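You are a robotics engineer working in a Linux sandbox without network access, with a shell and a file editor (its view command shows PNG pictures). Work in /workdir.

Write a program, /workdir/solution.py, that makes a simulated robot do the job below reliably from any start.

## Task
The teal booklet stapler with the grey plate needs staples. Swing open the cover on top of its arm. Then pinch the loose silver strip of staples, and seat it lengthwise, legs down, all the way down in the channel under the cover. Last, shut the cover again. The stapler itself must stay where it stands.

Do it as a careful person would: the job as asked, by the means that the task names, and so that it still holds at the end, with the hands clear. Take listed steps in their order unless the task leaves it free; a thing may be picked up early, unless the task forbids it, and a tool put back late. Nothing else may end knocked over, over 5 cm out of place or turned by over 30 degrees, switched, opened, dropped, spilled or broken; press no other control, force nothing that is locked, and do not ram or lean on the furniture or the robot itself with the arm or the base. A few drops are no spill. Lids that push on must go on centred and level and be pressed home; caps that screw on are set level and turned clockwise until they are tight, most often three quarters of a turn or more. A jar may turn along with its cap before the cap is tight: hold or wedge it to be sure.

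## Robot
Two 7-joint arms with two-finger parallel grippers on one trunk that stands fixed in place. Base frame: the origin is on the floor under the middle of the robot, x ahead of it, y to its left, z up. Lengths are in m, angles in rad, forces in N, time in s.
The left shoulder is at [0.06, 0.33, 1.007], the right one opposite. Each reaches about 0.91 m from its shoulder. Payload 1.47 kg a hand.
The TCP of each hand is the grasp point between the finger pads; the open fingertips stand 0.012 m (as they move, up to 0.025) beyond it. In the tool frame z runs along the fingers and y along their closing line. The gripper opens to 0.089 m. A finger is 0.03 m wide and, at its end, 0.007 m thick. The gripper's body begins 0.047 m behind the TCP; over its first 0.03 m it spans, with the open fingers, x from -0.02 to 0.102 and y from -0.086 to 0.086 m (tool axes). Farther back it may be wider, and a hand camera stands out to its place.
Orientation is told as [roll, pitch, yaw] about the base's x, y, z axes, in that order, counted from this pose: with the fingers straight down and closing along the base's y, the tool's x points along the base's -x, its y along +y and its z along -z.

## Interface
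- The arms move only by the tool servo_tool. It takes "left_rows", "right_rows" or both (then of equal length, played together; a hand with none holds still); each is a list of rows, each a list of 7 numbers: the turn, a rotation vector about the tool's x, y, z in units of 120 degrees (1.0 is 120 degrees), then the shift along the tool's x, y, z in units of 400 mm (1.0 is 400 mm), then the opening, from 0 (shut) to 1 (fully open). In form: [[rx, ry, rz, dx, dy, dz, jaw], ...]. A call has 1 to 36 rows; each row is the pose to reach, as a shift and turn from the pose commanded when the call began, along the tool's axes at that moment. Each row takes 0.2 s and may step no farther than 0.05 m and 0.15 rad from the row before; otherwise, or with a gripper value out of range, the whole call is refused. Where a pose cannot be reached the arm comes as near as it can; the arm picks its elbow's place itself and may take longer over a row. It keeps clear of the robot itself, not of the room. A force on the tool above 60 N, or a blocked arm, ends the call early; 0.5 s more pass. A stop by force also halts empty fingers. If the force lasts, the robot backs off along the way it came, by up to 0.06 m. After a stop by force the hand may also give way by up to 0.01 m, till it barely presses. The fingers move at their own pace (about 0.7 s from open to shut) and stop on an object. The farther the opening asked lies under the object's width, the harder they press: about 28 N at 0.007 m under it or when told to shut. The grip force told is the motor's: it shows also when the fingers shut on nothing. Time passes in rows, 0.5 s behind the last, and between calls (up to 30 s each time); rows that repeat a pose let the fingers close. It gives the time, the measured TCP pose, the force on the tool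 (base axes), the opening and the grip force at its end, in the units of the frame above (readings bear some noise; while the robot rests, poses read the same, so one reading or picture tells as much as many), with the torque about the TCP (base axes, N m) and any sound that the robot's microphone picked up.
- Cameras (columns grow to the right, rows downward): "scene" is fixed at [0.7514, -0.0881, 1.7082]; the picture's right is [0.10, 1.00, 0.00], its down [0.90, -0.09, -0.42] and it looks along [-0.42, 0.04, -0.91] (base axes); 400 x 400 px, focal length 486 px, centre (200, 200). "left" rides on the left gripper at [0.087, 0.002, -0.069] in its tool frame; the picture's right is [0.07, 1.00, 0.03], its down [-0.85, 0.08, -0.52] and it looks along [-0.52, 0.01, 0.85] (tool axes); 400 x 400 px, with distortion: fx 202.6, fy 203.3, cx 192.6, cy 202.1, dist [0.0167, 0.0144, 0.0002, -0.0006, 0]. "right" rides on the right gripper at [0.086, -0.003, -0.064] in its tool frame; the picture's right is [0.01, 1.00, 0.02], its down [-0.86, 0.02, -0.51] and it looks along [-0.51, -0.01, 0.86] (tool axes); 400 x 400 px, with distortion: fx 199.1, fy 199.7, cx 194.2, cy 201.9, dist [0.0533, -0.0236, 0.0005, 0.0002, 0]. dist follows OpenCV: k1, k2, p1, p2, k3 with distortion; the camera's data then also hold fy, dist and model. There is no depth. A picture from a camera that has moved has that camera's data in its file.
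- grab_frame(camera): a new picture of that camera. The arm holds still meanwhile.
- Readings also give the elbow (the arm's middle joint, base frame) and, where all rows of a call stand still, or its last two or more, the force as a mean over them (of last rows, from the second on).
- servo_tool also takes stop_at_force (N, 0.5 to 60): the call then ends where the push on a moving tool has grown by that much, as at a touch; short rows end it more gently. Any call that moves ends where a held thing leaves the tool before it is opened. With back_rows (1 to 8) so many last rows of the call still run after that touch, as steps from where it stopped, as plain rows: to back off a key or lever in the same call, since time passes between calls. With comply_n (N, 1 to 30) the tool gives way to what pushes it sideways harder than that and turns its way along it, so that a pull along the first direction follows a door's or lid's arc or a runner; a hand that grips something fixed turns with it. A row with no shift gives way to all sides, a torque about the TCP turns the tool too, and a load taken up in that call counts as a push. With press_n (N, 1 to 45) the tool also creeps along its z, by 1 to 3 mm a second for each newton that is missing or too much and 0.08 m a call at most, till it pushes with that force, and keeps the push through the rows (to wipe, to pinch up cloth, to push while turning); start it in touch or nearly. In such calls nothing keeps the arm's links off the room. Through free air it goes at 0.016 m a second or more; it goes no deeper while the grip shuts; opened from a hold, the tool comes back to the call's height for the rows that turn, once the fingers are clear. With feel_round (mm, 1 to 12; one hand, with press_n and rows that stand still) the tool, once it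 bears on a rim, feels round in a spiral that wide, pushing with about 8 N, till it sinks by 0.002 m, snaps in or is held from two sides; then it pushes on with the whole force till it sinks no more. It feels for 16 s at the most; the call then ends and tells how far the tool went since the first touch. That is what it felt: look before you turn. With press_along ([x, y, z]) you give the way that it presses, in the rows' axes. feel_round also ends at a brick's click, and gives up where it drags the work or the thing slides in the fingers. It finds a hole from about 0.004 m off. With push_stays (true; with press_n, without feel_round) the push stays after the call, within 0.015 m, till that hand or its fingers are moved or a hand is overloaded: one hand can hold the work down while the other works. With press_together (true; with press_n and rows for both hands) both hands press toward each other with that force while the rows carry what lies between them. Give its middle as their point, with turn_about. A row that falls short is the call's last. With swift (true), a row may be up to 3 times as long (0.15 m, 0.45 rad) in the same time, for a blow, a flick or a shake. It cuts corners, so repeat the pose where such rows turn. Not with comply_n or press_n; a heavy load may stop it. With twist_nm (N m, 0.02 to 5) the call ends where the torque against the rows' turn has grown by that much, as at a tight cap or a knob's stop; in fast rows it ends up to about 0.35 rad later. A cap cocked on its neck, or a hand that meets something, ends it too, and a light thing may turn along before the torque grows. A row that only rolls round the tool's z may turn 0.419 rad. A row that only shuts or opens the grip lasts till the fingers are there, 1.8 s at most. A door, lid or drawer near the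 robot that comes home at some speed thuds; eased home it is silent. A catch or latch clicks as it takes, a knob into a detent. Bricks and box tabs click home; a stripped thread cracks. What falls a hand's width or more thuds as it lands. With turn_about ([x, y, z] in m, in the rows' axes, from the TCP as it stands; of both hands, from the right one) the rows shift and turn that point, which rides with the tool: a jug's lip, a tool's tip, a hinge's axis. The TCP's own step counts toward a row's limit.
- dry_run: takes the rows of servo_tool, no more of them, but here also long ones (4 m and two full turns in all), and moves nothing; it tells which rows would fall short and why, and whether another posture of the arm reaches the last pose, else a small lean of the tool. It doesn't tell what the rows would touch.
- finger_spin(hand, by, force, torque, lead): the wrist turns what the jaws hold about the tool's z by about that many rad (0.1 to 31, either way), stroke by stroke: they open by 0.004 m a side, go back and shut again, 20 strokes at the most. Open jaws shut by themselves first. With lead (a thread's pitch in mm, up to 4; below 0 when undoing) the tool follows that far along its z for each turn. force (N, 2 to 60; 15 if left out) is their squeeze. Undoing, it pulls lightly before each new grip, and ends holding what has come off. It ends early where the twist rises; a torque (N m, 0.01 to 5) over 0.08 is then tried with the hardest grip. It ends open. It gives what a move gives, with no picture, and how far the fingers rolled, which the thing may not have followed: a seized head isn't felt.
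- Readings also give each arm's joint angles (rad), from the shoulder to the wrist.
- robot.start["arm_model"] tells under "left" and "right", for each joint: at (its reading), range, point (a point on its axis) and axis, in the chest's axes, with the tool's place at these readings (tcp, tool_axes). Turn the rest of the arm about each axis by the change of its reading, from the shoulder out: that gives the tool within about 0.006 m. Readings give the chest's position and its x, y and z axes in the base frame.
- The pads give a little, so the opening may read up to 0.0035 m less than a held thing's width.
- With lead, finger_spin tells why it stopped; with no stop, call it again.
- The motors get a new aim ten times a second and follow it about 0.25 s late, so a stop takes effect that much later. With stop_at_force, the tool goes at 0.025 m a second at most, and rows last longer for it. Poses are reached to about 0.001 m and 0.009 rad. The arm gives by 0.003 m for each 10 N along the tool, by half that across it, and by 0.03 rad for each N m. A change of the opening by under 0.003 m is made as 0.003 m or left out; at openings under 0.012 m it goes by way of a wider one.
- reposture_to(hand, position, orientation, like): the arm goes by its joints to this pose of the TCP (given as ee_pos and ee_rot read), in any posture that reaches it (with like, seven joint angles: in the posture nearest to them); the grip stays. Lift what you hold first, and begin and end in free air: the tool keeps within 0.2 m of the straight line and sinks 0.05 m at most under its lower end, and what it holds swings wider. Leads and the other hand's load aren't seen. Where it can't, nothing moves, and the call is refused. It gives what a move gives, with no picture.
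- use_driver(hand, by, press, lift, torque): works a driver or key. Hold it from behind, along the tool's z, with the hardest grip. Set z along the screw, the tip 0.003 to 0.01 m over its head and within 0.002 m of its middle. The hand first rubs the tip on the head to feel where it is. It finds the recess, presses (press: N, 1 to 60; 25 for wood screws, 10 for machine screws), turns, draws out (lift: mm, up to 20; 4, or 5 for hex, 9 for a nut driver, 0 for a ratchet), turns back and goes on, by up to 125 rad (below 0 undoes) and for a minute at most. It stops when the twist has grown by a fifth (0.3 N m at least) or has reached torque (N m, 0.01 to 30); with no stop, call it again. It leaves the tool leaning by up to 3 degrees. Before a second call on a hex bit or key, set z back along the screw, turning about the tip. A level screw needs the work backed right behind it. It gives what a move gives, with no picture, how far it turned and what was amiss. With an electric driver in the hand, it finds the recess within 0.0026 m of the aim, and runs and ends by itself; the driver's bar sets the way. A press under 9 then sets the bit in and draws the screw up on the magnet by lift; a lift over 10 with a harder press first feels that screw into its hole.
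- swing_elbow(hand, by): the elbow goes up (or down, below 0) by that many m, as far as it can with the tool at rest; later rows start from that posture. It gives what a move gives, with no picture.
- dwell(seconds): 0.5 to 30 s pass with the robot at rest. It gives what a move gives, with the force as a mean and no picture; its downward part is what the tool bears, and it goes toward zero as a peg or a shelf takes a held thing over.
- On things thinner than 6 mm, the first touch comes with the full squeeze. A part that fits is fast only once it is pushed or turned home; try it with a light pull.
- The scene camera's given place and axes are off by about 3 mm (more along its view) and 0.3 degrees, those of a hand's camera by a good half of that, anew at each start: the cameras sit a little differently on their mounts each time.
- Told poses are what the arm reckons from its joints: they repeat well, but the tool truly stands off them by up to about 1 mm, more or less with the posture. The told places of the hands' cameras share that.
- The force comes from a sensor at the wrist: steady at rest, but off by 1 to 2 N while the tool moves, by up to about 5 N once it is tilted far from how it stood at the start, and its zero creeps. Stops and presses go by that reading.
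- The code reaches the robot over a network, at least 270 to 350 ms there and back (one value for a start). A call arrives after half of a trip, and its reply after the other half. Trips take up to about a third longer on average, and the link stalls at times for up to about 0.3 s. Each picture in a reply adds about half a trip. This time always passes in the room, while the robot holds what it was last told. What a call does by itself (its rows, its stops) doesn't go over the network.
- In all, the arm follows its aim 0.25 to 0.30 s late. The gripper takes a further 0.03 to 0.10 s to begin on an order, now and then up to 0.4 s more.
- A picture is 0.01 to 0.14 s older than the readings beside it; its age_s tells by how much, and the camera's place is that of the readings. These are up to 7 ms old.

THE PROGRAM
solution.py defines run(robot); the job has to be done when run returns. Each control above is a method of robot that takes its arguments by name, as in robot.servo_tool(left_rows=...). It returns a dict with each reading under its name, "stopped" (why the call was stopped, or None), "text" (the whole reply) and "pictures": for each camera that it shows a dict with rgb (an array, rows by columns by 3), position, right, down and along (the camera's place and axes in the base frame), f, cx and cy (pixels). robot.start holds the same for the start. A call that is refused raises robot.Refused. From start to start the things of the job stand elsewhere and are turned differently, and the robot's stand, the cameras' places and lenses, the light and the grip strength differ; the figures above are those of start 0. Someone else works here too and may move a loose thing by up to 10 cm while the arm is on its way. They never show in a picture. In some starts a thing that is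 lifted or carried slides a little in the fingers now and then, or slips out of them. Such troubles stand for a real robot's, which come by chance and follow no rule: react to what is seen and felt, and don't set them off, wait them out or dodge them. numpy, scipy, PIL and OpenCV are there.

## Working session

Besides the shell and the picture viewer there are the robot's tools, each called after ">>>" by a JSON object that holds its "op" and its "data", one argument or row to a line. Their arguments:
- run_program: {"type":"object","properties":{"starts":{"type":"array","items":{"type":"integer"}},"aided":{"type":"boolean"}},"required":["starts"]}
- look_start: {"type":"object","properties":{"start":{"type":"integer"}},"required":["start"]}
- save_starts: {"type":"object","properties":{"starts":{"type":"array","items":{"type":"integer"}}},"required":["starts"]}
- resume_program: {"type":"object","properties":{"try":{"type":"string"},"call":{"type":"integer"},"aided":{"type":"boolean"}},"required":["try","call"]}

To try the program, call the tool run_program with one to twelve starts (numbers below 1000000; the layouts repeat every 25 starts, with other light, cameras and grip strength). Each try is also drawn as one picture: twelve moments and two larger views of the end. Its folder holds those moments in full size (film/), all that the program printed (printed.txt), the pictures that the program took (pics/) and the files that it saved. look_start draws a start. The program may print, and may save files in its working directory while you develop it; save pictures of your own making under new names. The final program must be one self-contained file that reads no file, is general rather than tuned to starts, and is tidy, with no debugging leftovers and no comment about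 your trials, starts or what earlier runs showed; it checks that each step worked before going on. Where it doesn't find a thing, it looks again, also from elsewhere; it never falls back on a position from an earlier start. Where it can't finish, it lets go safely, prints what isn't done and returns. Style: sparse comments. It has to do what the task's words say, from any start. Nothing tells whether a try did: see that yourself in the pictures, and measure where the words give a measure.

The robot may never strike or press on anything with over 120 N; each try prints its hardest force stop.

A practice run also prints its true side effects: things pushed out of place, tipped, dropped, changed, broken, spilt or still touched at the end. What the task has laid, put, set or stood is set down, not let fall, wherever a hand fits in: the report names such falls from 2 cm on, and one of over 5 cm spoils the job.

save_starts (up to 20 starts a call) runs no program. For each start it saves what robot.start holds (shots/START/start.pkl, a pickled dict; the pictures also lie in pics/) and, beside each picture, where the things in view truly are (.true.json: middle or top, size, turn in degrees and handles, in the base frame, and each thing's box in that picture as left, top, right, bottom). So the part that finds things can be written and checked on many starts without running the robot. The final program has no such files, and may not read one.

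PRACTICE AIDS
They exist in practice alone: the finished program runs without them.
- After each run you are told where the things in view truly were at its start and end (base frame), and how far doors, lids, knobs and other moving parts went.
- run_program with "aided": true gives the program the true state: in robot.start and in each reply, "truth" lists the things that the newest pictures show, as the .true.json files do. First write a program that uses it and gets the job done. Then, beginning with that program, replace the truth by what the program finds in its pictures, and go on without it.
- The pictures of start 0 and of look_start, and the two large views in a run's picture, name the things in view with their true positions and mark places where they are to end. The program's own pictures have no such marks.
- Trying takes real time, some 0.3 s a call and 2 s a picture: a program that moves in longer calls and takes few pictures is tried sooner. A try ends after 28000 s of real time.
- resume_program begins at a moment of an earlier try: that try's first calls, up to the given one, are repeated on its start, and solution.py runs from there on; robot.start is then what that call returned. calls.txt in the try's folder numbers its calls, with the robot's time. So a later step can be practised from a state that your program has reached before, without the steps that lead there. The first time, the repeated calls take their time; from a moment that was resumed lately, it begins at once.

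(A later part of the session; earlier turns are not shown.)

```bash
cd /workdir && cat src/f_job.py | head -560
```

```text
# ---------------------------------------------------------------- the job

Stance = collections.namedtuple("Stance", "merit hand heading lean pos rot")
LEVER, WIDE_OPEN, SEAT = 0.14, 96 * DEG, 0.098
ALL_ROUND, SLEWS = np.arange(0, 360, 30) * DEG, np.radians([-70, -35, 0, 35, 70])
LEANS, HOOK_SKEWS = np.radians([35, 45, 55]), np.radians([0, 20, 40])
HOLDS = list(itertools.product((0.15, 0.178, 0.195), (0.027, 0.04, 0.053, 0.066),
                               np.radians([0, 12]), np.radians([0, 15, 24, 33, 42])))
ROLL = {LEGS_DOWN: 0.0, ON_SIDE: 52 * DEG, LEGS_UP: 77 * DEG}
ASTRIDE, ABREAST, OVER_COVER = LENGTH + 0.012, WIDTH + 0.012, 0.046
# Where fingers can act on the strip: along it, across it, their heading, their opening, and how surely it follows.
PURCHASES = [(0.0, 0.0, 0.0, ABREAST, 2.0), (0.016, 0.0, 0.0, ABREAST, 1.7), (0.0, 0.017, 0.0, 0.0, 1.2),
             (0.0, 0.011, 90 * DEG, 0.0, 1.2), (0.016, 0.011, 90 * DEG, 0.0, 0.8), (0.037, 0.0, 90 * DEG, 0.0, 0.5),
             (0.0, 0.0, 90 * DEG, 0.0, 0.1), (0.016, 0.0, 90 * DEG, 0.0, 0.0)]


def bite(lean):
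    """Where the pads' corners take the strip so that they fit the channel: behind its middle, over its foot."""
    return 0.009 * np.cos(2 * lean), 0.0105 - 0.009 * np.sin(2 * lean)


def best_first(stances):
    return sorted(stances, key=lambda stance: -stance.merit)


class Job:
    def __init__(self, robot):
        self.hands = left, right = Hand(robot, "left"), Hand(robot, "right")
        left.mate, right.mate = right, left
        self.stapler = self.table = self.rolled_from = None
        self.leads, self.dead_ends = [], []
        self.survey_shifts = itertools.cycle((0.0, -0.06, 0.05))
        self.catch_is_stiff = self.seated = False

    # Looking round

    def survey(self):
        for hand in self.hands:
            if self.table:
                self.park(hand)
            hand.width = FULLY_OPEN
        move_both({hand: (np.array([0.40, 0.21 * hand.side, 1.17]), hand.aim_rot) for hand in self.hands})
        views, rot = [], facing(0, 30 * DEG)
        for row, x in enumerate(np.array([0.42, 0.52, 0.62]) + next(self.survey_shifts)):
            for y in np.array([0.14, 0.0, -0.14]) * (-1) ** row:
                move_both({hand: (hand.within_reach(np.array([x, y + 0.21 * hand.side, 1.18]), rot), rot)
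                           for hand in self.hands})
                views += [hand.look() for hand in self.hands]
        return views

    def find_things(self):
        views = self.survey()
        for hand in self.hands:
            own = [view for view in views if view.hand == hand.name]
            offset = mount_offset(own)
            hand.mount_error = hand.mount_error + offset
            for view in own:
                view.origin = view.origin + view.tool @ offset
        for guess in stapler_guesses(views, table_height(views)):
            guess[4] = cover_angle(views, guess)
            pose, agreement = fit_stapler(views, guess, [0.02, 0.02, 0.02, 0.2, 0.2])
            if agreement > 0.5:
                self.stapler, self.table = pose, Table(views, pose)
                self.leads = self.leads[:1] + strips_from_afar(views, self.table, pose)
                self.leads += [Strip(0.0, self.on_stapler("base", (0.14, y, FOOT))) for y in (-0.04, 0.04)]
                return
        raise Setback("the stapler was not found")

    def refit(self, views):
        slack = 0.004, 0.004, 0.001, 0.03, 0.05
        pose, agreement = fit_stapler(views, self.stapler, slack, reaches=(10, 7, 5, 3, 2.5))
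        if agreement < 0.4:
            raise Setback("the stapler is not as it was last seen")
        self.stapler = pose

    def see_cover(self, views):
        self.stapler[4] = cover_angle(views, self.stapler)
        self.refit(views)

    def on_stapler(self, part, point):
        return self.stapler[:3] + part_axes(self.stapler)[part] @ point

    # Getting about

    def room(self, hand, pos, rot, width, slews=(0.0,)):
        """The gap between the arm and what stands on the table. That from the fingers to the stapler counts triple."""
        centres, radii = hand.balls(pos, rot, width, slews)
        return min(np.min(self.table.distance(centres) - radii),
                   np.min((stapler_distance(self.stapler, centres) - radii) * np.where(radii < 0.03, 3, 1)))

    def ease(self, hand, pos, rot, width):
        """About 1 for a pose with room and reach to spare, 0 for one without."""
        room, spare = self.room(hand, pos, rot, width), hand.spare_reach(pos, rot)
        if min(room, spare) < 0.005:
            return 0.0
        leeway = np.interp(self.room(hand, pos, rot, width, SLEWS), [-0.02, 0.03], [0, 0.4])
        flip = np.interp(hand.wrist_bend(pos, rot), [-30 * DEG, 10 * DEG], [0.5, 1])
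        failures = sum(who is hand and np.linalg.norm((where - pos)[:2]) < 0.02 and np.allclose(how, rot, atol=0.1)
                       for who, where, how in self.dead_ends)
        return max((10 * min(room, 0.04) + leeway + 6 * min(spare, 0.035)) * flip - 0.5 * failures, 0.0)

    def shun(self, stance):
        self.dead_ends.append((stance.hand, stance.pos, stance.rot))

    def stances(self, point, headings, leans, width, hands=None):
        """Ways to bring the corners of the pads to a point."""
        found = []
        for hand, heading, lean in itertools.product(hands or self.hands, headings, leans):
            rot = facing(heading, lean)
            pos = point - rot @ pad_corner(width)
            twist = abs(wrap(heading - hand.bearing(pos)))
            ease = twist < 112 * DEG and self.ease(hand, pos, rot, width)
            if ease:
                merit = ease - 0.05 * twist + 0.02 * np.trace(rot.T @ hand.aim_rot)
                found.append(Stance(merit, hand, heading, lean, pos, rot))
        return best_first(found)

    def travel(self, hand, pos, rot):
        """Go up, across at the lowest level that is clear, and down; in short stretches where the wrist has no leeway."""
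        def room(poses, slews):
            return min(self.room(hand, *pose, hand.width, slews) for pose in poses)

        ends = [(hand.aim, hand.aim_rot), (pos, rot)]
        lowest, safe = max(hand.aim[2], pos[2]), self.table.z + 0.32
        for level in [*np.arange(lowest, safe, 0.02), max(lowest, safe)]:
            stops = [(hand.within_reach(np.array([*p[:2], level]), r), r) for p, r in ends]
            poses = [(hand.within_reach(p, r), r) for p, r in hand.path(stops + ends[1:], step=0.03)]
            if all(room(poses, slews) >= min(0.04, room(ends, slews) - 0.004) for slews in ([0.0], SLEWS)):
                break
        self.dead_ends.append((hand, pos, rot))
        while poses:
            hand.raise_elbow()
            count, slews = 10 if room(poses[:10], SLEWS) > 0.005 else 2, [hand.slew()]
            stretch, poses = poses[:count], poses[count:]
            if room(stretch, slews) < min(room([(hand.pos, hand.rot)], slews) - 0.004, 0):
                raise Setback("the arm has no room")
            if not hand.can_follow(stretch):
                raise Setback("the arm does not reach")
            hand.follow(stretch)
        self.dead_ends.pop()

    def park(self, hand):
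        try:
            if np.linalg.norm(hand.aim - hand.home[0]) > 0.02:
                self.travel(hand, *hand.home)
            if abs(hand.joints - HOME_JOINTS).max() < 80 * DEG:
                return
        except Setback:
            with contextlib.suppress(Setback):
                hand.shift((self.table.z + 0.4 - hand.aim[2]) * Z, step=0.02)
        hand.unwind()

    def hover(self, stance, height, width):
        hand = stance.hand
        self.park(hand.mate)
        hand.width = width
        self.travel(hand, stance.pos + height * Z, stance.rot)
        if abs(hand.joints[2]) > 100 * DEG and not self.holds(hand):
            self.travel(hand, np.array([*stance.pos[:2], self.table.z + 0.34]), stance.rot)
            hand.turn_shoulder_over()
            self.travel(hand, stance.pos + height * Z, stance.rot)
        return hand

    def withdraw(self):
        """Put down or let go of what is held, and take both hands away."""
        for hand in sorted(self.hands, key=lambda hand: -hand.pos[2]) if self.table else []:
            try:
                hand.relax()
                if self.holds(hand):
                    hand.touch((self.table.z - hand.pos[2]) * Z, step=0.003)
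                if hand.opening > hand.width + 0.002:
                    hand.grip(min(hand.opening + 0.012, FULLY_OPEN))
                if self.room(hand, hand.pos, hand.rot, hand.width, []) < 0.03:
                    with contextlib.suppress(Setback):
                        hand.shift(-0.03 * hand.rot[:, 2], step=0.01)
                self.park(hand)
            except (Setback, hand.robot.Refused) as reason:
                print(f"The {hand.name} hand stopped on its way back: {reason}.")

    # Opening the cover

    def cover_axes(self, angle):
        return part_axes([*self.stapler[:4], angle])["cover"]

    def pinch_pose(self, angle, back=0.0):
        rot = facing(self.stapler[3], 35 * DEG + 0.75 * max(angle - 55 * DEG, 0))
        return self.stapler[:3] + LEVER * self.cover_axes(angle)[:, 0] - (0.017 + back) * rot[:, 2], rot

    def pinched_angle(self, hand):
        x, _, z = (hand.pos + 0.017 * hand.rot[:, 2] - self.stapler[:3]) @ self.cover_axes(0)
        return np.arctan2(z, x)

    def hook_pose(self, hand, skew, back=0.0):
        """The shut fingers slanting in under the cover's lip from the side."""
        rot = self.cover_axes(0) @ facing(-90 * DEG * hand.side, 60 * DEG, skew * hand.side)
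        lip = self.on_stapler("arm", (0.149 + 0.007 / np.cos(skew), 0.0155 * hand.side, -0.009))
        return lip - rot @ (0.015, 0, 0.012 + back), rot

    def hook_ease(self, hand):
        """How easily a hand gets under the lip, and how far from square."""
        return max((self.ease(hand, *self.hook_pose(hand, skew, 0.04), 0.0) * (1 - skew / 2), skew) for skew in HOOK_SKEWS)

    def hold_pose(self, hand, hold, height):
        """The shut fingertips over a spot of the plate, the hand leaning back and to its own side."""
        x, y, lean, roll = hold
        rot = turn(Z, self.stapler[3]) @ turn(X, -roll * hand.side) @ facing(15 * DEG * hand.side, lean)
        return self.on_stapler("base", (x, y * hand.side, PLATE_TOP + height)) - TIP * rot[:, 2], rot

    def best_hold(self, worker, work_pose):
        """The merit and the way of holding the plate down beside the worker. Held near its middle it tips least."""
        holder, options = worker.mate, [(0.0, HOLDS[0])]
        there, sizes = worker.balls(*work_pose, OVER_COVER, [0.0])
        for hold in HOLDS:
            centres, radii = holder.balls(*self.hold_pose(holder, hold, 0.004), 0.0, [0.0])
            if np.min(spatial.distance_matrix(centres, there) - radii[:, None] - sizes) > 0.01:
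                x, y, lean, roll = hold
                steadiness = 1.3 - 3 * abs(x - 0.17) - 8 * y - 0.2 * lean - 0.05 * roll
                options.append((steadiness * self.ease(holder, *self.hold_pose(holder, hold, 0.018), 0.0), hold))
        return max(options)

    def hold_plate(self, worker, work_pose):
        holder, (merit, hold) = worker.mate, self.best_hold(worker, work_pose)
        if not merit:
            raise Setback("there is no room to hold the plate")
        self.park(worker)
        holder.width = 0.0
        self.travel(holder, *self.hold_pose(holder, hold, 0.106))
        self.refit([holder.look()])
        self.travel(holder, *self.hold_pose(holder, hold, 0.018))
        holder.tare = holder.force
        if not holder.touch(-0.025 * Z, force=3, step=0.002):
            raise Setback("the plate was not felt")

    def release_plate(self, holder):
        """Take both hands off, and see how the cover stands."""
        views = [holder.mate.look()]
        self.park(holder.mate)
        holder.relax()
        holder.shift(-0.03 * holder.rot[:, 2])
        self.travel(holder, self.on_stapler("base", (0.09, 0.115 * holder.side, 0.25)), holder.aim_rot)
        self.see_cover(views + [holder.look()])

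    def pull_catch(self, worker):
        """Pull up harder and harder, against the other hand, until the hand gets away."""
        up = self.cover_axes(self.stapler[4])[:, 2]
        start = worker.pos @ up
        for pull in np.arange(3, 46, 3):
            worker.mate.bear_down(np.clip(1.6 * pull, 32, 48))
            worker.push(pull * up)
            if worker.pos @ up > start + 0.007:
                return
        raise Setback("the cover does not give")

    def pry_catch(self, worker):
        """Free a stiff catch from below, where the fingers need no grip."""
        skew = self.hook_ease(worker)[1]
        self.hold_plate(worker, self.hook_pose(worker, skew))
        worker.width = 0.0
        self.travel(worker, *self.hook_pose(worker, skew, back=0.04))
        self.refit([worker.look()])
        worker.settle(*self.hook_pose(worker, skew))
        worker.tare = worker.force
        if worker.touch(0.012 * self.cover_axes(0)[:, 2]):
            self.pull_catch(worker)
        worker.relax()
        worker.shift(-0.04 * worker.rot[:, 2], step=0.015)
        self.release_plate(worker.mate)

    def swing_up(self, worker):
        self.hold_plate(worker, self.pinch_pose(0))
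        worker.width = OVER_COVER
        self.travel(worker, *self.pinch_pose(self.stapler[4], back=0.05))
        worker.mate.bear_down(32)
        self.refit([worker.look()])
        worker.move(*self.pinch_pose(self.stapler[4]), step=0.012)
        worker.tare = worker.force
        worker.grip(0.023)
        if not 0.029 < worker.opening < 0.036:
            raise Setback("the fingers missed the cover")
        self.catch_is_stiff = True
        self.pull_catch(worker)
        worker.follow(worker.path(map(self.pinch_pose, np.linspace(self.pinched_angle(worker), WIDE_OPEN, 28)[1:])))
        if worker.opening < 0.029:
            raise Setback("the fingers slid off the cover")
        self.stapler[4], self.catch_is_stiff = self.pinched_angle(worker), False
        worker.relax()
        worker.grip(0.05)
        worker.shift(-0.05 * worker.rot[:, 2], step=0.02)
        self.release_plate(worker.mate)

    def open_cover(self):
        def pry_ease(worker):
            ease, skew = self.hook_ease(worker)
            return ease * self.best_hold(worker, self.hook_pose(worker, skew))[0]

        def swing_ease(worker):
            reaches = worker.spare_reach(*self.pinch_pose(0)) > 0.015
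            return self.best_hold(worker, self.pinch_pose(0))[0] * reaches * (1 - 0.05 * worker.side)

        if self.catch_is_stiff and self.stapler[4] < 2 * DEG and any(map(pry_ease, self.hands)):
            self.pry_catch(max(self.hands, key=pry_ease))
        if self.stapler[4] < 88 * DEG:
            self.swing_up(max(self.hands, key=swing_ease))
        if self.stapler[4] < 88 * DEG:
            raise Setback("the cover did not stay open")

    # Getting hold of the strip

    def grasps(self, strip):
        """Ways to pinch the strip by its ends."""
        if np.ptp(floor_level(self.stapler, strip.foot[:2] + np.outer((-0.035, 0.035), turn(Z, strip.yaw)[:2, 0]))):
            return []
        found, leans = [], LEANS[-1:] if strip.lie == LEGS_UP else LEANS
        for heading, lean in itertools.product(strip.yaw + np.array([90, -90]) * DEG, leans):
            behind, over = np.abs(bite(lean)) if ROLL[strip.lie] else bite(lean)
            for grasp in self.stances(strip.foot + turn(Z, heading) @ (-behind, 0, over), [heading], [lean], ASTRIDE):
                if ROLL[strip.lie]:
                    bonus = 2.0 * (self.rolled_from is not None and np.cos(heading - self.rolled_from) > 0)
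                else:
                    ease = self.channel_ease(grasp.hand, lean)
                    bonus = 1.5 * (ease > 0) + ease - 0.3 * abs(lean - 43 * DEG)
                found.append(grasp._replace(merit=grasp.merit + bonus))
        return best_first(found)

    def handiness(self, strip):
        return max((grasp.merit for grasp in self.grasps(strip)), default=-1.0)

    def look_for_strip(self, lead, height, radius):
        point = lead.foot + height * Z
        stances = [grasp._replace(pos=grasp.pos + height * Z) for grasp in self.grasps(lead) if height < 0.1]
        stances += self.stances(point, ALL_ROUND, [0, 0.3], FULLY_OPEN)
        for stance in stances:
            if self.room(stance.hand, stance.pos, stance.rot, FULLY_OPEN) > 0.005:
                view = self.hover(stance, 0.0, FULLY_OPEN).look()
                strip = strip_from_near(view, self.table, self.stapler, lead.foot, radius)
                if strip.score < 0.55:
                    self.shun(stance)
                return strip
        return lead._replace(score=0.0)

    def sight_strip(self):
        """Look from near at each place where the strip may lie, and round it."""
        while self.leads:
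            lead = self.leads[0]
            strip = self.look_for_strip(lead, 0.06, 0.03) if lead.score > 0 else lead
            if strip.score < 0.55:
                strip = self.look_for_strip(lead, 0.19, 0.13)
                if 0.3 < strip.score < 0.55:
                    strip = self.look_for_strip(strip, 0.06, 0.03)
            if strip.score >= 0.55:
                self.leads = [strip]
                return strip
            self.leads.pop(0)
        raise Setback("the strip was not found")

    def purchases(self, strip):
        """Ways to move the strip sideways: merit, stance, opening, and the way that it is pushed, if any."""
        axes = turn(Z, strip.yaw)
        for (x, y, heading, width, merit), end, side in itertools.product(PURCHASES, (1, -1), (1, -1)):
            push = axes @ (-end * (x > LENGTH / 2), -side * (y > 0), 0)
            spot, headings = strip.foot + axes @ (end * x, side * y, 0.006), strip.yaw + heading + ALL_ROUND[::6]
            for stance in self.stances(spot, headings, [0.3, *LEANS], width)[:2]:
                yield merit + 0.5 * stance.merit, stance, width, push

    def slides(self, strip):
        """Plans to slide the strip, never uphill."""
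        purchases = list(self.purchases(strip))
        for heading, length in itertools.product(ALL_ROUND + self.stapler[3], (0.04, 0.08, 0.12)):
            shift = length * turn(Z, heading)[:, 0]
            levels = floor_level(self.stapler, footprint(strip) + np.linspace(0, shift[:2], 30)[:, None])
            if np.any(levels > levels[0]):
                continue
            goal = strip._replace(foot=np.array([*(strip.foot + shift)[:2], self.table.z + levels[-1].max()]))
            bare = 0.7 if levels[-1].max() else self.table.bare(goal.foot)
            away = min(stapler_distance(self.stapler, goal.foot + 0.04 * Z), 0.08)
            worth = 0.5 * self.handiness(goal) + 4 * bare + 5 * away - 2 * length
            for merit, stance, width, push in purchases:
                if push @ shift >= 0.8 * length * push.any():
                    ease = min(self.ease(stance.hand, stance.pos + k / 3 * shift, stance.rot, width) for k in (1, 2, 3))
                    if ease:
                        yield worth + merit + 0.5 * ease, stance, width, goal

    def slide_out(self, strip):
        """Bring the strip to where it can be pinched by its ends."""
        plans = list(self.slides(strip))
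        if not plans:
            self.dead_ends.clear()
            raise Setback("the strip is out of reach")
        _, stance, width, goal = max(plans, key=lambda plan: plan[0])
        hand = self.hover(stance, 0.018, width)
        hand.touch(-0.03 * Z)
        on_top = not width and hand.corner()[2] > strip.foot[2] + 0.004
        hand.move(hand.aim + (-0.004 if on_top else 0.0015) * Z)
        hand.grip(0.0)
        hand.shift((goal.foot - strip.foot) * [1, 1, 0], step=0.005)
        hand.touch(-0.022 * Z)
        hand.grip(width)
        hand.shift(0.025 * Z, step=0.01)
        self.shun(stance)
        self.leads = [goal]

    def legs_point_up(self, view, strip, grasp):
        """Judge by the strip's ends; in doubt, by a slanting look at its far side."""
        depth = (groove(view, strip, (1, 0)) + groove(view, strip, (-1, 0))) / 2
        hand, width = grasp.hand, grasp.hand.width
        slanting = self.stances(strip.foot + 0.025 * Z, [grasp.heading], [20 * DEG], width, [hand])
        slanting += self.stances(strip.foot + turn(Z, grasp.heading) @ (-0.08, 0, 0.025), [grasp.heading], [45 * DEG],
                                 width, [hand])
        if not (slanting and 0.015 < depth < 0.12):
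            return depth > 0.05
        view = self.hover(slanting[0], 0.0, width).look()
        self.hover(grasp, 0.016, width)
        far_side = 0, np.sign(turn(Z, strip.yaw)[:, 1] @ (strip.foot - view.origin))
        return groove(view, sharpen(view, strip, (WIDTH, HEIGHT)), far_side) > 0.09

    def reach_strip(self):
        """Bring the open fingers just over the strip, wherever it lies by then."""
        strip = self.sight_strip()
        for _ in range(8):
            grasps = self.grasps(strip)
            if not grasps:
                self.slide_out(strip)
                strip = self.sight_strip()
                continue
            grasp = grasps[0]
            view = self.hover(grasp, 0.016, ASTRIDE + 0.008).look()
            seen = strip_from_near(view, self.table, self.stapler, strip.foot, 0.02)
            if seen.score < 0.45:
                self.shun(grasp)
                strip = self.sight_strip()
                continue
            if seen.lie == LEGS_DOWN and self.legs_point_up(view, seen, grasp):
                seen = seen._replace(lie=LEGS_UP)
            if seen.lie != strip.lie or np.linalg.norm(seen.foot - strip.foot) > 0.006:
                strip = seen
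                self.leads = [seen]
            else:
                spin = turn(Z, wrap(seen.yaw - strip.yaw, np.pi))
                return seen, grasp._replace(pos=seen.foot + spin @ (grasp.pos - strip.foot), rot=spin @ grasp.rot)
        raise Setback("the strip could not be got at")

    def lift_strip(self, grasp):
        hand = grasp.hand
        hand.width = ASTRIDE
        hand.settle(grasp.pos + 0.008 * Z, grasp.rot)
        if not hand.touch(-0.018 * Z) or hand.pos[2] > grasp.pos[2] + 0.004:
            self.shun(grasp)
            raise Setback("the fingers did not come down beside the strip")
        hand.move(hand.aim + (bite(grasp.lean)[1] + (tip_length(LENGTH) - tip_length(ASTRIDE)) * np.cos(grasp.lean)) * Z)
        hand.grip(LENGTH - 0.005)
        hand.shift(0.02 * Z, step=0.008)
        self.check_held(hand)

    def holds(self, hand):
        return hand.width < LENGTH - 0.004 and abs(hand.opening - LENGTH) < 0.0025

    def check_held(self, hand):
        if not self.holds(hand):
            raise Setback("the strip is not in the fingers")

    def resting_place(self, strip, grasp):
        """Where to lay the strip so that it is easy to pinch; a quarter turn further over unless its legs point down."""
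        feet = [self.on_stapler("base", (x, y, FOOT)) for x in (0.03, 0.09, 0.15) for y in (-0.2, -0.14, 0.14, 0.2, 0.26)]
        options, lean = [(-np.inf, grasp, strip)], grasp.lean - ROLL[strip.lie]
        for foot in feet + [strip.foot]:
            worth = 5 * self.table.bare(foot) - 5 * np.linalg.norm(foot - grasp.hand.pos)
            for stance in self.stances(foot, grasp.heading + ALL_ROUND, [lean], ASTRIDE, [grasp.hand]):
                there = strip._replace(foot=foot, yaw=stance.heading + np.pi / 2, lie=LEGS_DOWN)
                options.append((worth + stance.merit + self.handiness(there), stance, there))
        return max(options, key=lambda option: option[0])[1:]

    def set_down(self, stance, there):
        hand = self.hover(stance, 0.025, stance.hand.width)
        self.check_held(hand)
        hand.touch(-0.032 * Z)
        hand.grip(ASTRIDE + 0.008)
        self.leads = [there]
        hand.shift(0.03 * Z)

    # Seating the strip

    def channel_pose(self, hand, lean, height, x=SEAT, aside=0.0, width=LENGTH):
        """The hand leaning in from its own side, with the corners of its pads this high over the channel's floor."""
        rot = part_axes(self.stapler)["arm"] @ facing(-90 * DEG * hand.side, lean)
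        point = self.on_stapler("arm", (x, hand.side * bite(lean)[0] + aside, FLOOR + height))
        return point - rot @ pad_corner(width), rot

    def channel_ease(self, hand, lean):
        return self.ease(hand, *self.channel_pose(hand, lean, 0.024), ASTRIDE)

    def over_floor(self, hand):
        return (hand.corner() - self.stapler[:3]) @ part_axes(self.stapler)["arm"][:, 2] - FLOOR

    def lay_in(self, grasp):
        """Set the strip on the channel's floor. A drop would set it sliding down the slope."""
        hand = grasp.hand
        self.travel(hand, *self.channel_pose(hand, grasp.lean, 0.026))
        self.refit([hand.look()])
        forward, _, up = part_axes(self.stapler)["arm"].T
        for aside in (0.0, 0.0025, -0.0025, 0.005, -0.005):
            self.check_held(hand)
            hand.settle(*self.channel_pose(hand, grasp.lean, 0.018, aside=aside * hand.side))
            if hand.touch(-0.022 * up) and self.over_floor(hand) < 0.0065:
                break
        else:
            raise Setback("the strip does not go down into the channel")
        self.check_held(hand)
        hand.grip(ASTRIDE)
        self.seated = True
        hand.move(hand.aim + 0.001 * up)
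        hand.move(hand.aim - 0.003 * forward, step=0.001)
        hand.move(hand.aim + 0.03 * up, step=0.005)

    def lies_in_channel(self, hand):
        """Feel with the shut fingertips whether the strip lies flat in the channel."""
        hand.width = 0.0
        _, across, up = part_axes(self.stapler)["arm"].T
        for x in (0.105, 0.052):
            pos, rot = self.channel_pose(hand, LEANS[0], 0.026, x, width=0.0)
            tilted = turn(across, 10 * DEG) @ rot
            self.travel(hand, pos + (rot - tilted) @ pad_corner(0.0), tilted)
            hand.touch(-0.028 * up, force=3)
            level = self.over_floor(hand)
            hand.move(hand.aim + 0.025 * up, step=0.002)
            if abs(level - HEIGHT - 0.001) < 0.002:
                return True
        return False

    def carry(self, strip, grasp):
        """Take the strip into the channel or, where this grasp does not allow that, lay it better."""
        if not ROLL[strip.lie] and self.channel_ease(grasp.hand, grasp.lean):
            self.lift_strip(grasp)
            self.lay_in(grasp)
        else:
            stance, there = self.resting_place(strip, grasp)
            self.lift_strip(grasp)
            self.set_down(stance, there)
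            self.rolled_from = stance.heading if ROLL[strip.lie] else None

    def seat_strip(self):
        self.open_cover()
        for _ in range(20):
            if self.seated:
                return
            if not any(self.channel_ease(hand, lean) for hand in self.hands for lean in LEANS):
                self.dead_ends.clear()
                raise Setback("no hand has room at the channel")
            strip, grasp = self.reach_strip()
            hand = grasp.hand
            try:
                self.carry(strip, grasp)
            except Setback:
                if self.holds(hand):
                    self.set_down(*self.resting_place(strip, grasp))
                if hand.width > LENGTH:
                    raise
                print("The strip slipped from the fingers.")
                under = hand.corner() - 0.04 * hand.rot[:, 0]
```

```bash
cd /workdir && sed -n 560,700p src/f_job.py; cat src/e_hand.py
```

```text
                under = hand.corner() - 0.04 * hand.rot[:, 0]
                self.leads, self.rolled_from = [Strip(0.0, np.array([*under[:2], self.table.z]))], None
                self.seated = over_stapler(self.stapler, hand.corner()[:2], 0.01)[1] and self.lies_in_channel(hand)
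        raise Setback("the strip could not be carried legs down")

    # Shutting the cover

    def stroke_pose(self, angle, along=0.135):
        """The shut fingertips lying against the top of the cover."""
        rot, axes = facing(self.stapler[3], 35 * DEG), self.cover_axes(angle)
        tip = axes @ (along, 0, 0.0065 + 0.015 * abs(rot[:, 0] @ axes[:, 2]))
        return self.stapler[:3] + tip - TIP * rot[:, 2], rot

    def stroke_down(self, hand):
        start = self.stapler[4] + 6 * DEG
        pos, rot = self.stroke_pose(start + 6 * DEG)
        self.travel(hand, self.on_stapler("base", (-0.08, 0.03 * hand.side, 0.27)), rot)
        hand.follow(hand.path([(pos + 0.05 * Z, rot), self.stroke_pose(start)]))
        hand.follow(hand.path(map(self.stroke_pose, np.arange(3.5 * DEG, start, 3 * DEG)[::-1])))
        hand.shift(0.03 * Z, step=0.015)
        self.stapler[4] = 2.5 * DEG

    def feel_cover(self, hand):
        """Come down on the cover's end; tells how much higher it stands than when shut."""
        hand.tare = hand.force
        if not hand.touch(-0.035 * Z, force=3, step=0.002):
            raise Setback("the cover was not felt")
        return hand.pos[2] - self.stroke_pose(0.0, along=0.157)[0][2]

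    def shut_cover(self):
        hand = max(self.hands, key=lambda hand: hand.spare_reach(*self.stroke_pose(0)))
        self.park(hand.mate)
        hand.width, hand.clicked = 0.0, False
        if self.stapler[4] > 5 * DEG:
            self.stroke_down(hand)
        pos, rot = self.stroke_pose(6 * DEG, along=0.159)
        self.travel(hand, pos, rot)
        before = self.feel_cover(hand)
        for press in np.minimum(np.arange(8, 72, 4), 52):
            if before > 0.001 and not hand.clicked:
                hand.push(-press * Z, briefly=press > 28)
        hand.move(pos, step=0.002)
        after = self.feel_cover(hand)
        hand.move(pos + 0.04 * Z, step=0.01)
        if after > (0.005 if hand.clicked else max(0.0015, before - 0.003)):
            raise Setback("the cover did not latch")


def run(robot):
    job = Job(robot)
    steps = [("open the cover", job.open_cover, 5), ("seat the strip", job.seat_strip, 6),
             ("shut the cover", job.shut_cover, 3)]
    for done, (name, step, attempts) in enumerate(steps):
        for attempt in range(attempts):
            try:
                if attempt or not done:
                    job.find_things()
                step()
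                break
            except (Setback, robot.Refused) as reason:
                print(f"Could not {name}: {reason}.")
                job.withdraw()
        else:
            print("Not done: " + ", ".join(step[0] for step in steps[done:]) + ".")
            return
    job.withdraw()
    print("The stapler is loaded and shut.")


# ---------------------------------------------------------------- the hands

FULLY_OPEN, TIP, MOST_LAG = 0.0889, 0.0257, 0.033
HOME_JOINTS = np.radians([-48, -42, 15, 121, 19, 88, -35])
# The wrist and the forearm as balls: outward along the wrist's axis, toward the elbow, and radius.
ARM_BALLS = np.array([(-0.025, 0, 0.047), (0.055, 0, 0.047), (0.055, 0.065, 0.04), (0, 0.14, 0.05), (0, 0.22, 0.05)])


class Setback(Exception):
    """A step did not go as planned."""


def facing(heading, lean=0.0, roll=0.0):
    """Tool axes with the camera toward the heading, and the fingers leaning that way from straight down."""
    return turn(Z, heading) @ turn(Y, -lean) @ turn(X, roll + np.pi)


def pad_corner(width):
    """The lowest point of a leaning hand: midway between the corners of its pads."""
    return np.array([-0.015, 0.0, tip_length(width)])


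def hand_balls(width):
    """The hand as balls: x, y, z in the tool's axes, and radius."""
    gap, tip = width / 2, tip_length(width)
    half = [(x, gap + 0.0035, tip - z, 0.0035) for x in (-0.012, 0, 0.012) for z in (0.003, 0.014, 0.026)]
    half += [(-0.012, gap / 3, tip - 0.003, 0.0035), (0, gap + 0.006, tip - 0.025, 0.011),
             (0, gap + 0.009, tip - 0.05, 0.018), (0, gap + 0.025, tip - 0.07, 0.02), (0, 0.02, -0.085, 0.04)]
    body = [(0.08, 0, -0.068, 0.027), (-0.05, 0, -0.11, 0.02),
            (0, 0, -0.13, 0.045), (0, 0, -0.18, 0.05), (0, 0, -0.24, 0.05)]
    return np.vstack([half, np.multiply(half, [1, -1, 1, 1]), body])


class Hand:
    def __init__(self, robot, name):
        self.robot, self.name, self.mate = robot, name, None
        self.side = 1 if name == "left" else -1
        self.shoulder = np.array([0.06, 0.33 * self.side, 1.007])
        self.home = np.array([0.36, 0.42 * self.side, 1.17]), facing(0, 15 * DEG)
        self.mount_error, self.tare, self.clicked = np.zeros(3), np.zeros(3), False
        self.read(robot.start)
        self.aim, self.aim_rot, self.width = self.pos, self.rot, FULLY_OPEN

    def read(self, reply):
        self.pos = np.array(reply[self.name + "_ee_pos"], float)
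        self.rot = Rotation.from_euler("xyz", reply[self.name + "_ee_rot"]).as_matrix() @ facing(np.pi)
        self.force = np.array(reply[self.name + "_wrist_force"], float)
        self.opening, self.joints = reply[self.name + "_opening"], np.array(reply[self.name + "_joint angles"])

    def heed(self, reply):
        """Take in the readings after a move. A stop leaves both hands aiming where they are."""
        self.clicked |= "click" in reply["text"]
        for hand in (self, self.mate):
            hand.read(reply)
            if reply["stopped"]:
                hand.aim, hand.aim_rot = hand.pos, hand.rot
        if reply["stopped"]:
            raise Setback(reply["stopped"])

    def look(self):
        return View(self.robot.grab_frame(camera=self.name)["pictures"][self.name], self)

    def corner(self):
        return self.pos + self.rot @ pad_corner(self.opening)

    # The arm's shape

    def bearing(self, pos):
        return np.arctan2(pos[1] - self.shoulder[1], pos[0] - self.shoulder[0])

    def _way_to_shoulder(self, pos, rot):
        x, y, _ = (self.shoulder - pos) @ rot
        return np.arctan2(y, x)

    def slew(self):
        """How far the wrist stands round the tool from the shoulder's side."""
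        return wrap(np.pi + self.side * self.joints[6] - self._way_to_shoulder(self.pos, self.rot))

    def wrist(self, pos, rot, slew=0.0):
        """The wrist's place, the tool's axes turned with x toward it, and the way on to the raised elbow."""
        axes = rot @ turn(Z, self._way_to_shoulder(pos, rot) + slew)
        place = pos + axes @ (0.076, 0, -0.247)
        span = self.shoulder - place
        rise = np.sqrt(max(0.33 ** 2 - span @ span / 4, 0))
        return place, axes, unit(span / 2 + rise * unit(Z - span * span[2] / (span @ span)))

    def wrist_bend(self, pos, rot):
        """Below zero the wrist would have to flip over."""
        _, axes, onward = self.wrist(pos, rot)
        return np.arctan2(onward @ axes[:, 0], -onward @ axes[:, 2])

    def spare_reach(self, pos, rot):
        return 0.649 - np.linalg.norm(self.wrist(pos, rot)[0] - self.shoulder)

    def within_reach(self, pos, rot):
        """The place, drawn toward the shoulder as far as needed."""
        inward = -turn(Z, self.bearing(pos))[:, 0]
        places = (pos + gap * inward for gap in np.arange(0, 0.4, 0.002))
        return next((place for place in places if self.spare_reach(place, rot) > 0.004), pos)

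    def balls(self, pos, rot, width, slews):
        """Centres and radii of balls that cover the hand and the forearm."""
        local = hand_balls(width)
        centres = [pos + local[:, :3] @ rot.T]
        for place, axes, onward in (self.wrist(pos, rot, slew) for slew in slews):
            centres.append(place + ARM_BALLS[:, :2] @ [self.side * axes[:, 1], onward])
        return np.vstack(centres), np.r_[local[:, 3], np.tile(ARM_BALLS[:, 2], len(slews))]

    # Moving

    def _angles(self, pos, rot):
        heading, pitch, roll = Rotation.from_matrix(rot @ turn(X, np.pi)).as_euler("ZYX")
        middle = self.bearing(pos) - 0.2 * self.side
        return middle + wrap(heading - middle), -pitch, roll

    def path(self, stops, step=0.04, rows=1):
        """Poses on straight lines through the stops, turning the way that the wrist allows."""
        poses = [(self.aim, self.aim_rot)]
        for stop in stops:
            a, b = (np.r_[pose[0], self._angles(*pose)] for pose in (poses[-1], stop))
            heading, lean, roll = abs(b - a)[3:]
            count = int(max(np.linalg.norm((b - a)[:3]) / step, np.hypot(heading + roll, lean) / 0.13)) + 1
            poses += [(p[:3], facing(*p[3:])) for p in np.linspace(a, b, max(count, rows) + 1)[1:]]
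        return poses[1:]

    def rows(self, poses):
        return [np.r_[Rotation.from_matrix(self.aim_rot.T @ rot).as_rotvec() / (120 * DEG),
                      (pos - self.aim) @ self.aim_rot / 0.4, self.width / FULLY_OPEN].tolist() for pos, rot in poses]

    def can_follow(self, poses):
        return "fall short" not in self.robot.dry_run(**{self.name + "_rows": self.rows(poses)})["text"]

    def follow(self, poses):
        servo({self: poses})

    def move(self, pos, rot=None, step=0.04):
        self.follow(self.path([(pos, self.aim_rot if rot is None else rot)], step))

    def shift(self, by, step=0.04):
        """A move in free air, kept within reach."""
        self.move(self.within_reach(self.aim + by, self.aim_rot), step=step)

    def settle(self, pos, rot):
        """Move, then take out what the arm is off by."""
        self.move(pos, rot, step=0.01)
        for gain in (1.0, 0.6):
            if np.linalg.norm((pos - self.pos)[:2]) > 0.0006:
                self.move(self.aim + gain * (pos - self.pos))

    def raise_elbow(self):
        if abs(np.prod(np.sin(self.joints[1:3]))) > 0.4:
            with contextlib.suppress(self.robot.Refused):
                self.heed(self.robot.swing_elbow(hand=self.name, by=0.3))

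    def unwind(self):
        """Go home from high up by the joints. A flipped wrist is first stretched out, so that it can turn back."""
        if abs(self.joints[4]) > 90 * DEG:
            with contextlib.suppress(Setback):
                self.move(np.array([0.5, 0.46 * self.side, 1.3]), facing(0, 80 * DEG))
        self.reposture(*self.home, HOME_JOINTS)

    def turn_shoulder_over(self):
        """Take the same shape of the arm with the first and third joints half a turn away from their ends."""
        with contextlib.suppress(self.robot.Refused):
            self.reposture(self.aim, self.aim_rot, np.r_[wrap(self.joints[:3] * [1, -1, 1] + [np.pi, 0, np.pi]), self.joints[3:]])

    def reposture(self, pos, rot, joints):
        angles = Rotation.from_matrix(rot @ facing(np.pi).T).as_euler("xyz")
        self.heed(self.robot.reposture_to(hand=self.name, position=pos.tolist(), orientation=angles.tolist(),
                                          like=joints.tolist()))
        self.aim, self.aim_rot = self.pos, self.rot

    # Gripping and feeling

    def grip(self, width):
        self.width = width
        self.follow([(self.aim, self.aim_rot)])

    def touch(self, shift, force=2.0, step=0.001):
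        """Advance until something is felt; tells whether it was."""
        start, rot, way = self.aim, self.aim_rot, unit(shift)
        try:
            servo({self: self.path([(start + shift, rot)], step)}, stop_at_force=force)
        except Setback as reason:
            if "force" not in str(reason):
                raise
            self.aim, self.aim_rot = start + way * ((self.pos - start) @ way), rot
            return True
        return False

    def push(self, force, briefly=False):
        """Tension the arm so that the tool pushes with about this force. It bears a great lag only briefly."""
        axes = turn(Z, self.bearing(self.pos))
        give = axes @ np.array([[0.6, 0, 0.34], [0, 0.5, 0], [0.34, 0, 0.83]]) @ axes.T / 1000
        lag = self.aim - self.pos + give @ (force + self.force - self.tare)
        lasting = unit(lag) * min(np.linalg.norm(lag), MOST_LAG)
        self.follow(self.path([(self.pos + by, self.aim_rot) for by in 6 * briefly * [lag] + 4 * [lasting]], step=0.003))

    def bear_down(self, force):
        """Build up a downward push in steps, so that the fingertips do not skid."""
        for _ in range(4):
            felt = self.force[2] - self.tare[2]
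            if felt < force - 4 and np.linalg.norm(self.aim - self.pos) < MOST_LAG - 0.002:
                self.push(-min(force, 1.5 * max(felt, 0) + 7) * Z)

    def relax(self):
        if np.linalg.norm(self.aim - self.pos) > 0.003:
            self.move(self.pos, step=0.005)


def servo(paths, **options):
    """Play one path for each hand given."""
    leader = next(iter(paths))
    for first in range(0, len(paths[leader]), 36):
        parts = {hand: poses[first:first + 36] for hand, poses in paths.items()}
        rows = {hand.name + "_rows": hand.rows(part) for hand, part in parts.items()}
        reply = leader.robot.servo_tool(**rows, **options)
        leader.heed(reply)
        short = "out of reach" in reply["text"]
        for hand, part in parts.items():
            hand.aim, hand.aim_rot = (hand.pos, hand.rot) if short else part[-1]
        if short:
            raise Setback("a pose was out of reach")


def move_both(goals):
    rows = max(len(hand.path([goal])) for hand, goal in goals.items())
    servo({hand: hand.path([goal], rows=rows) for hand, goal in goals.items()})
```

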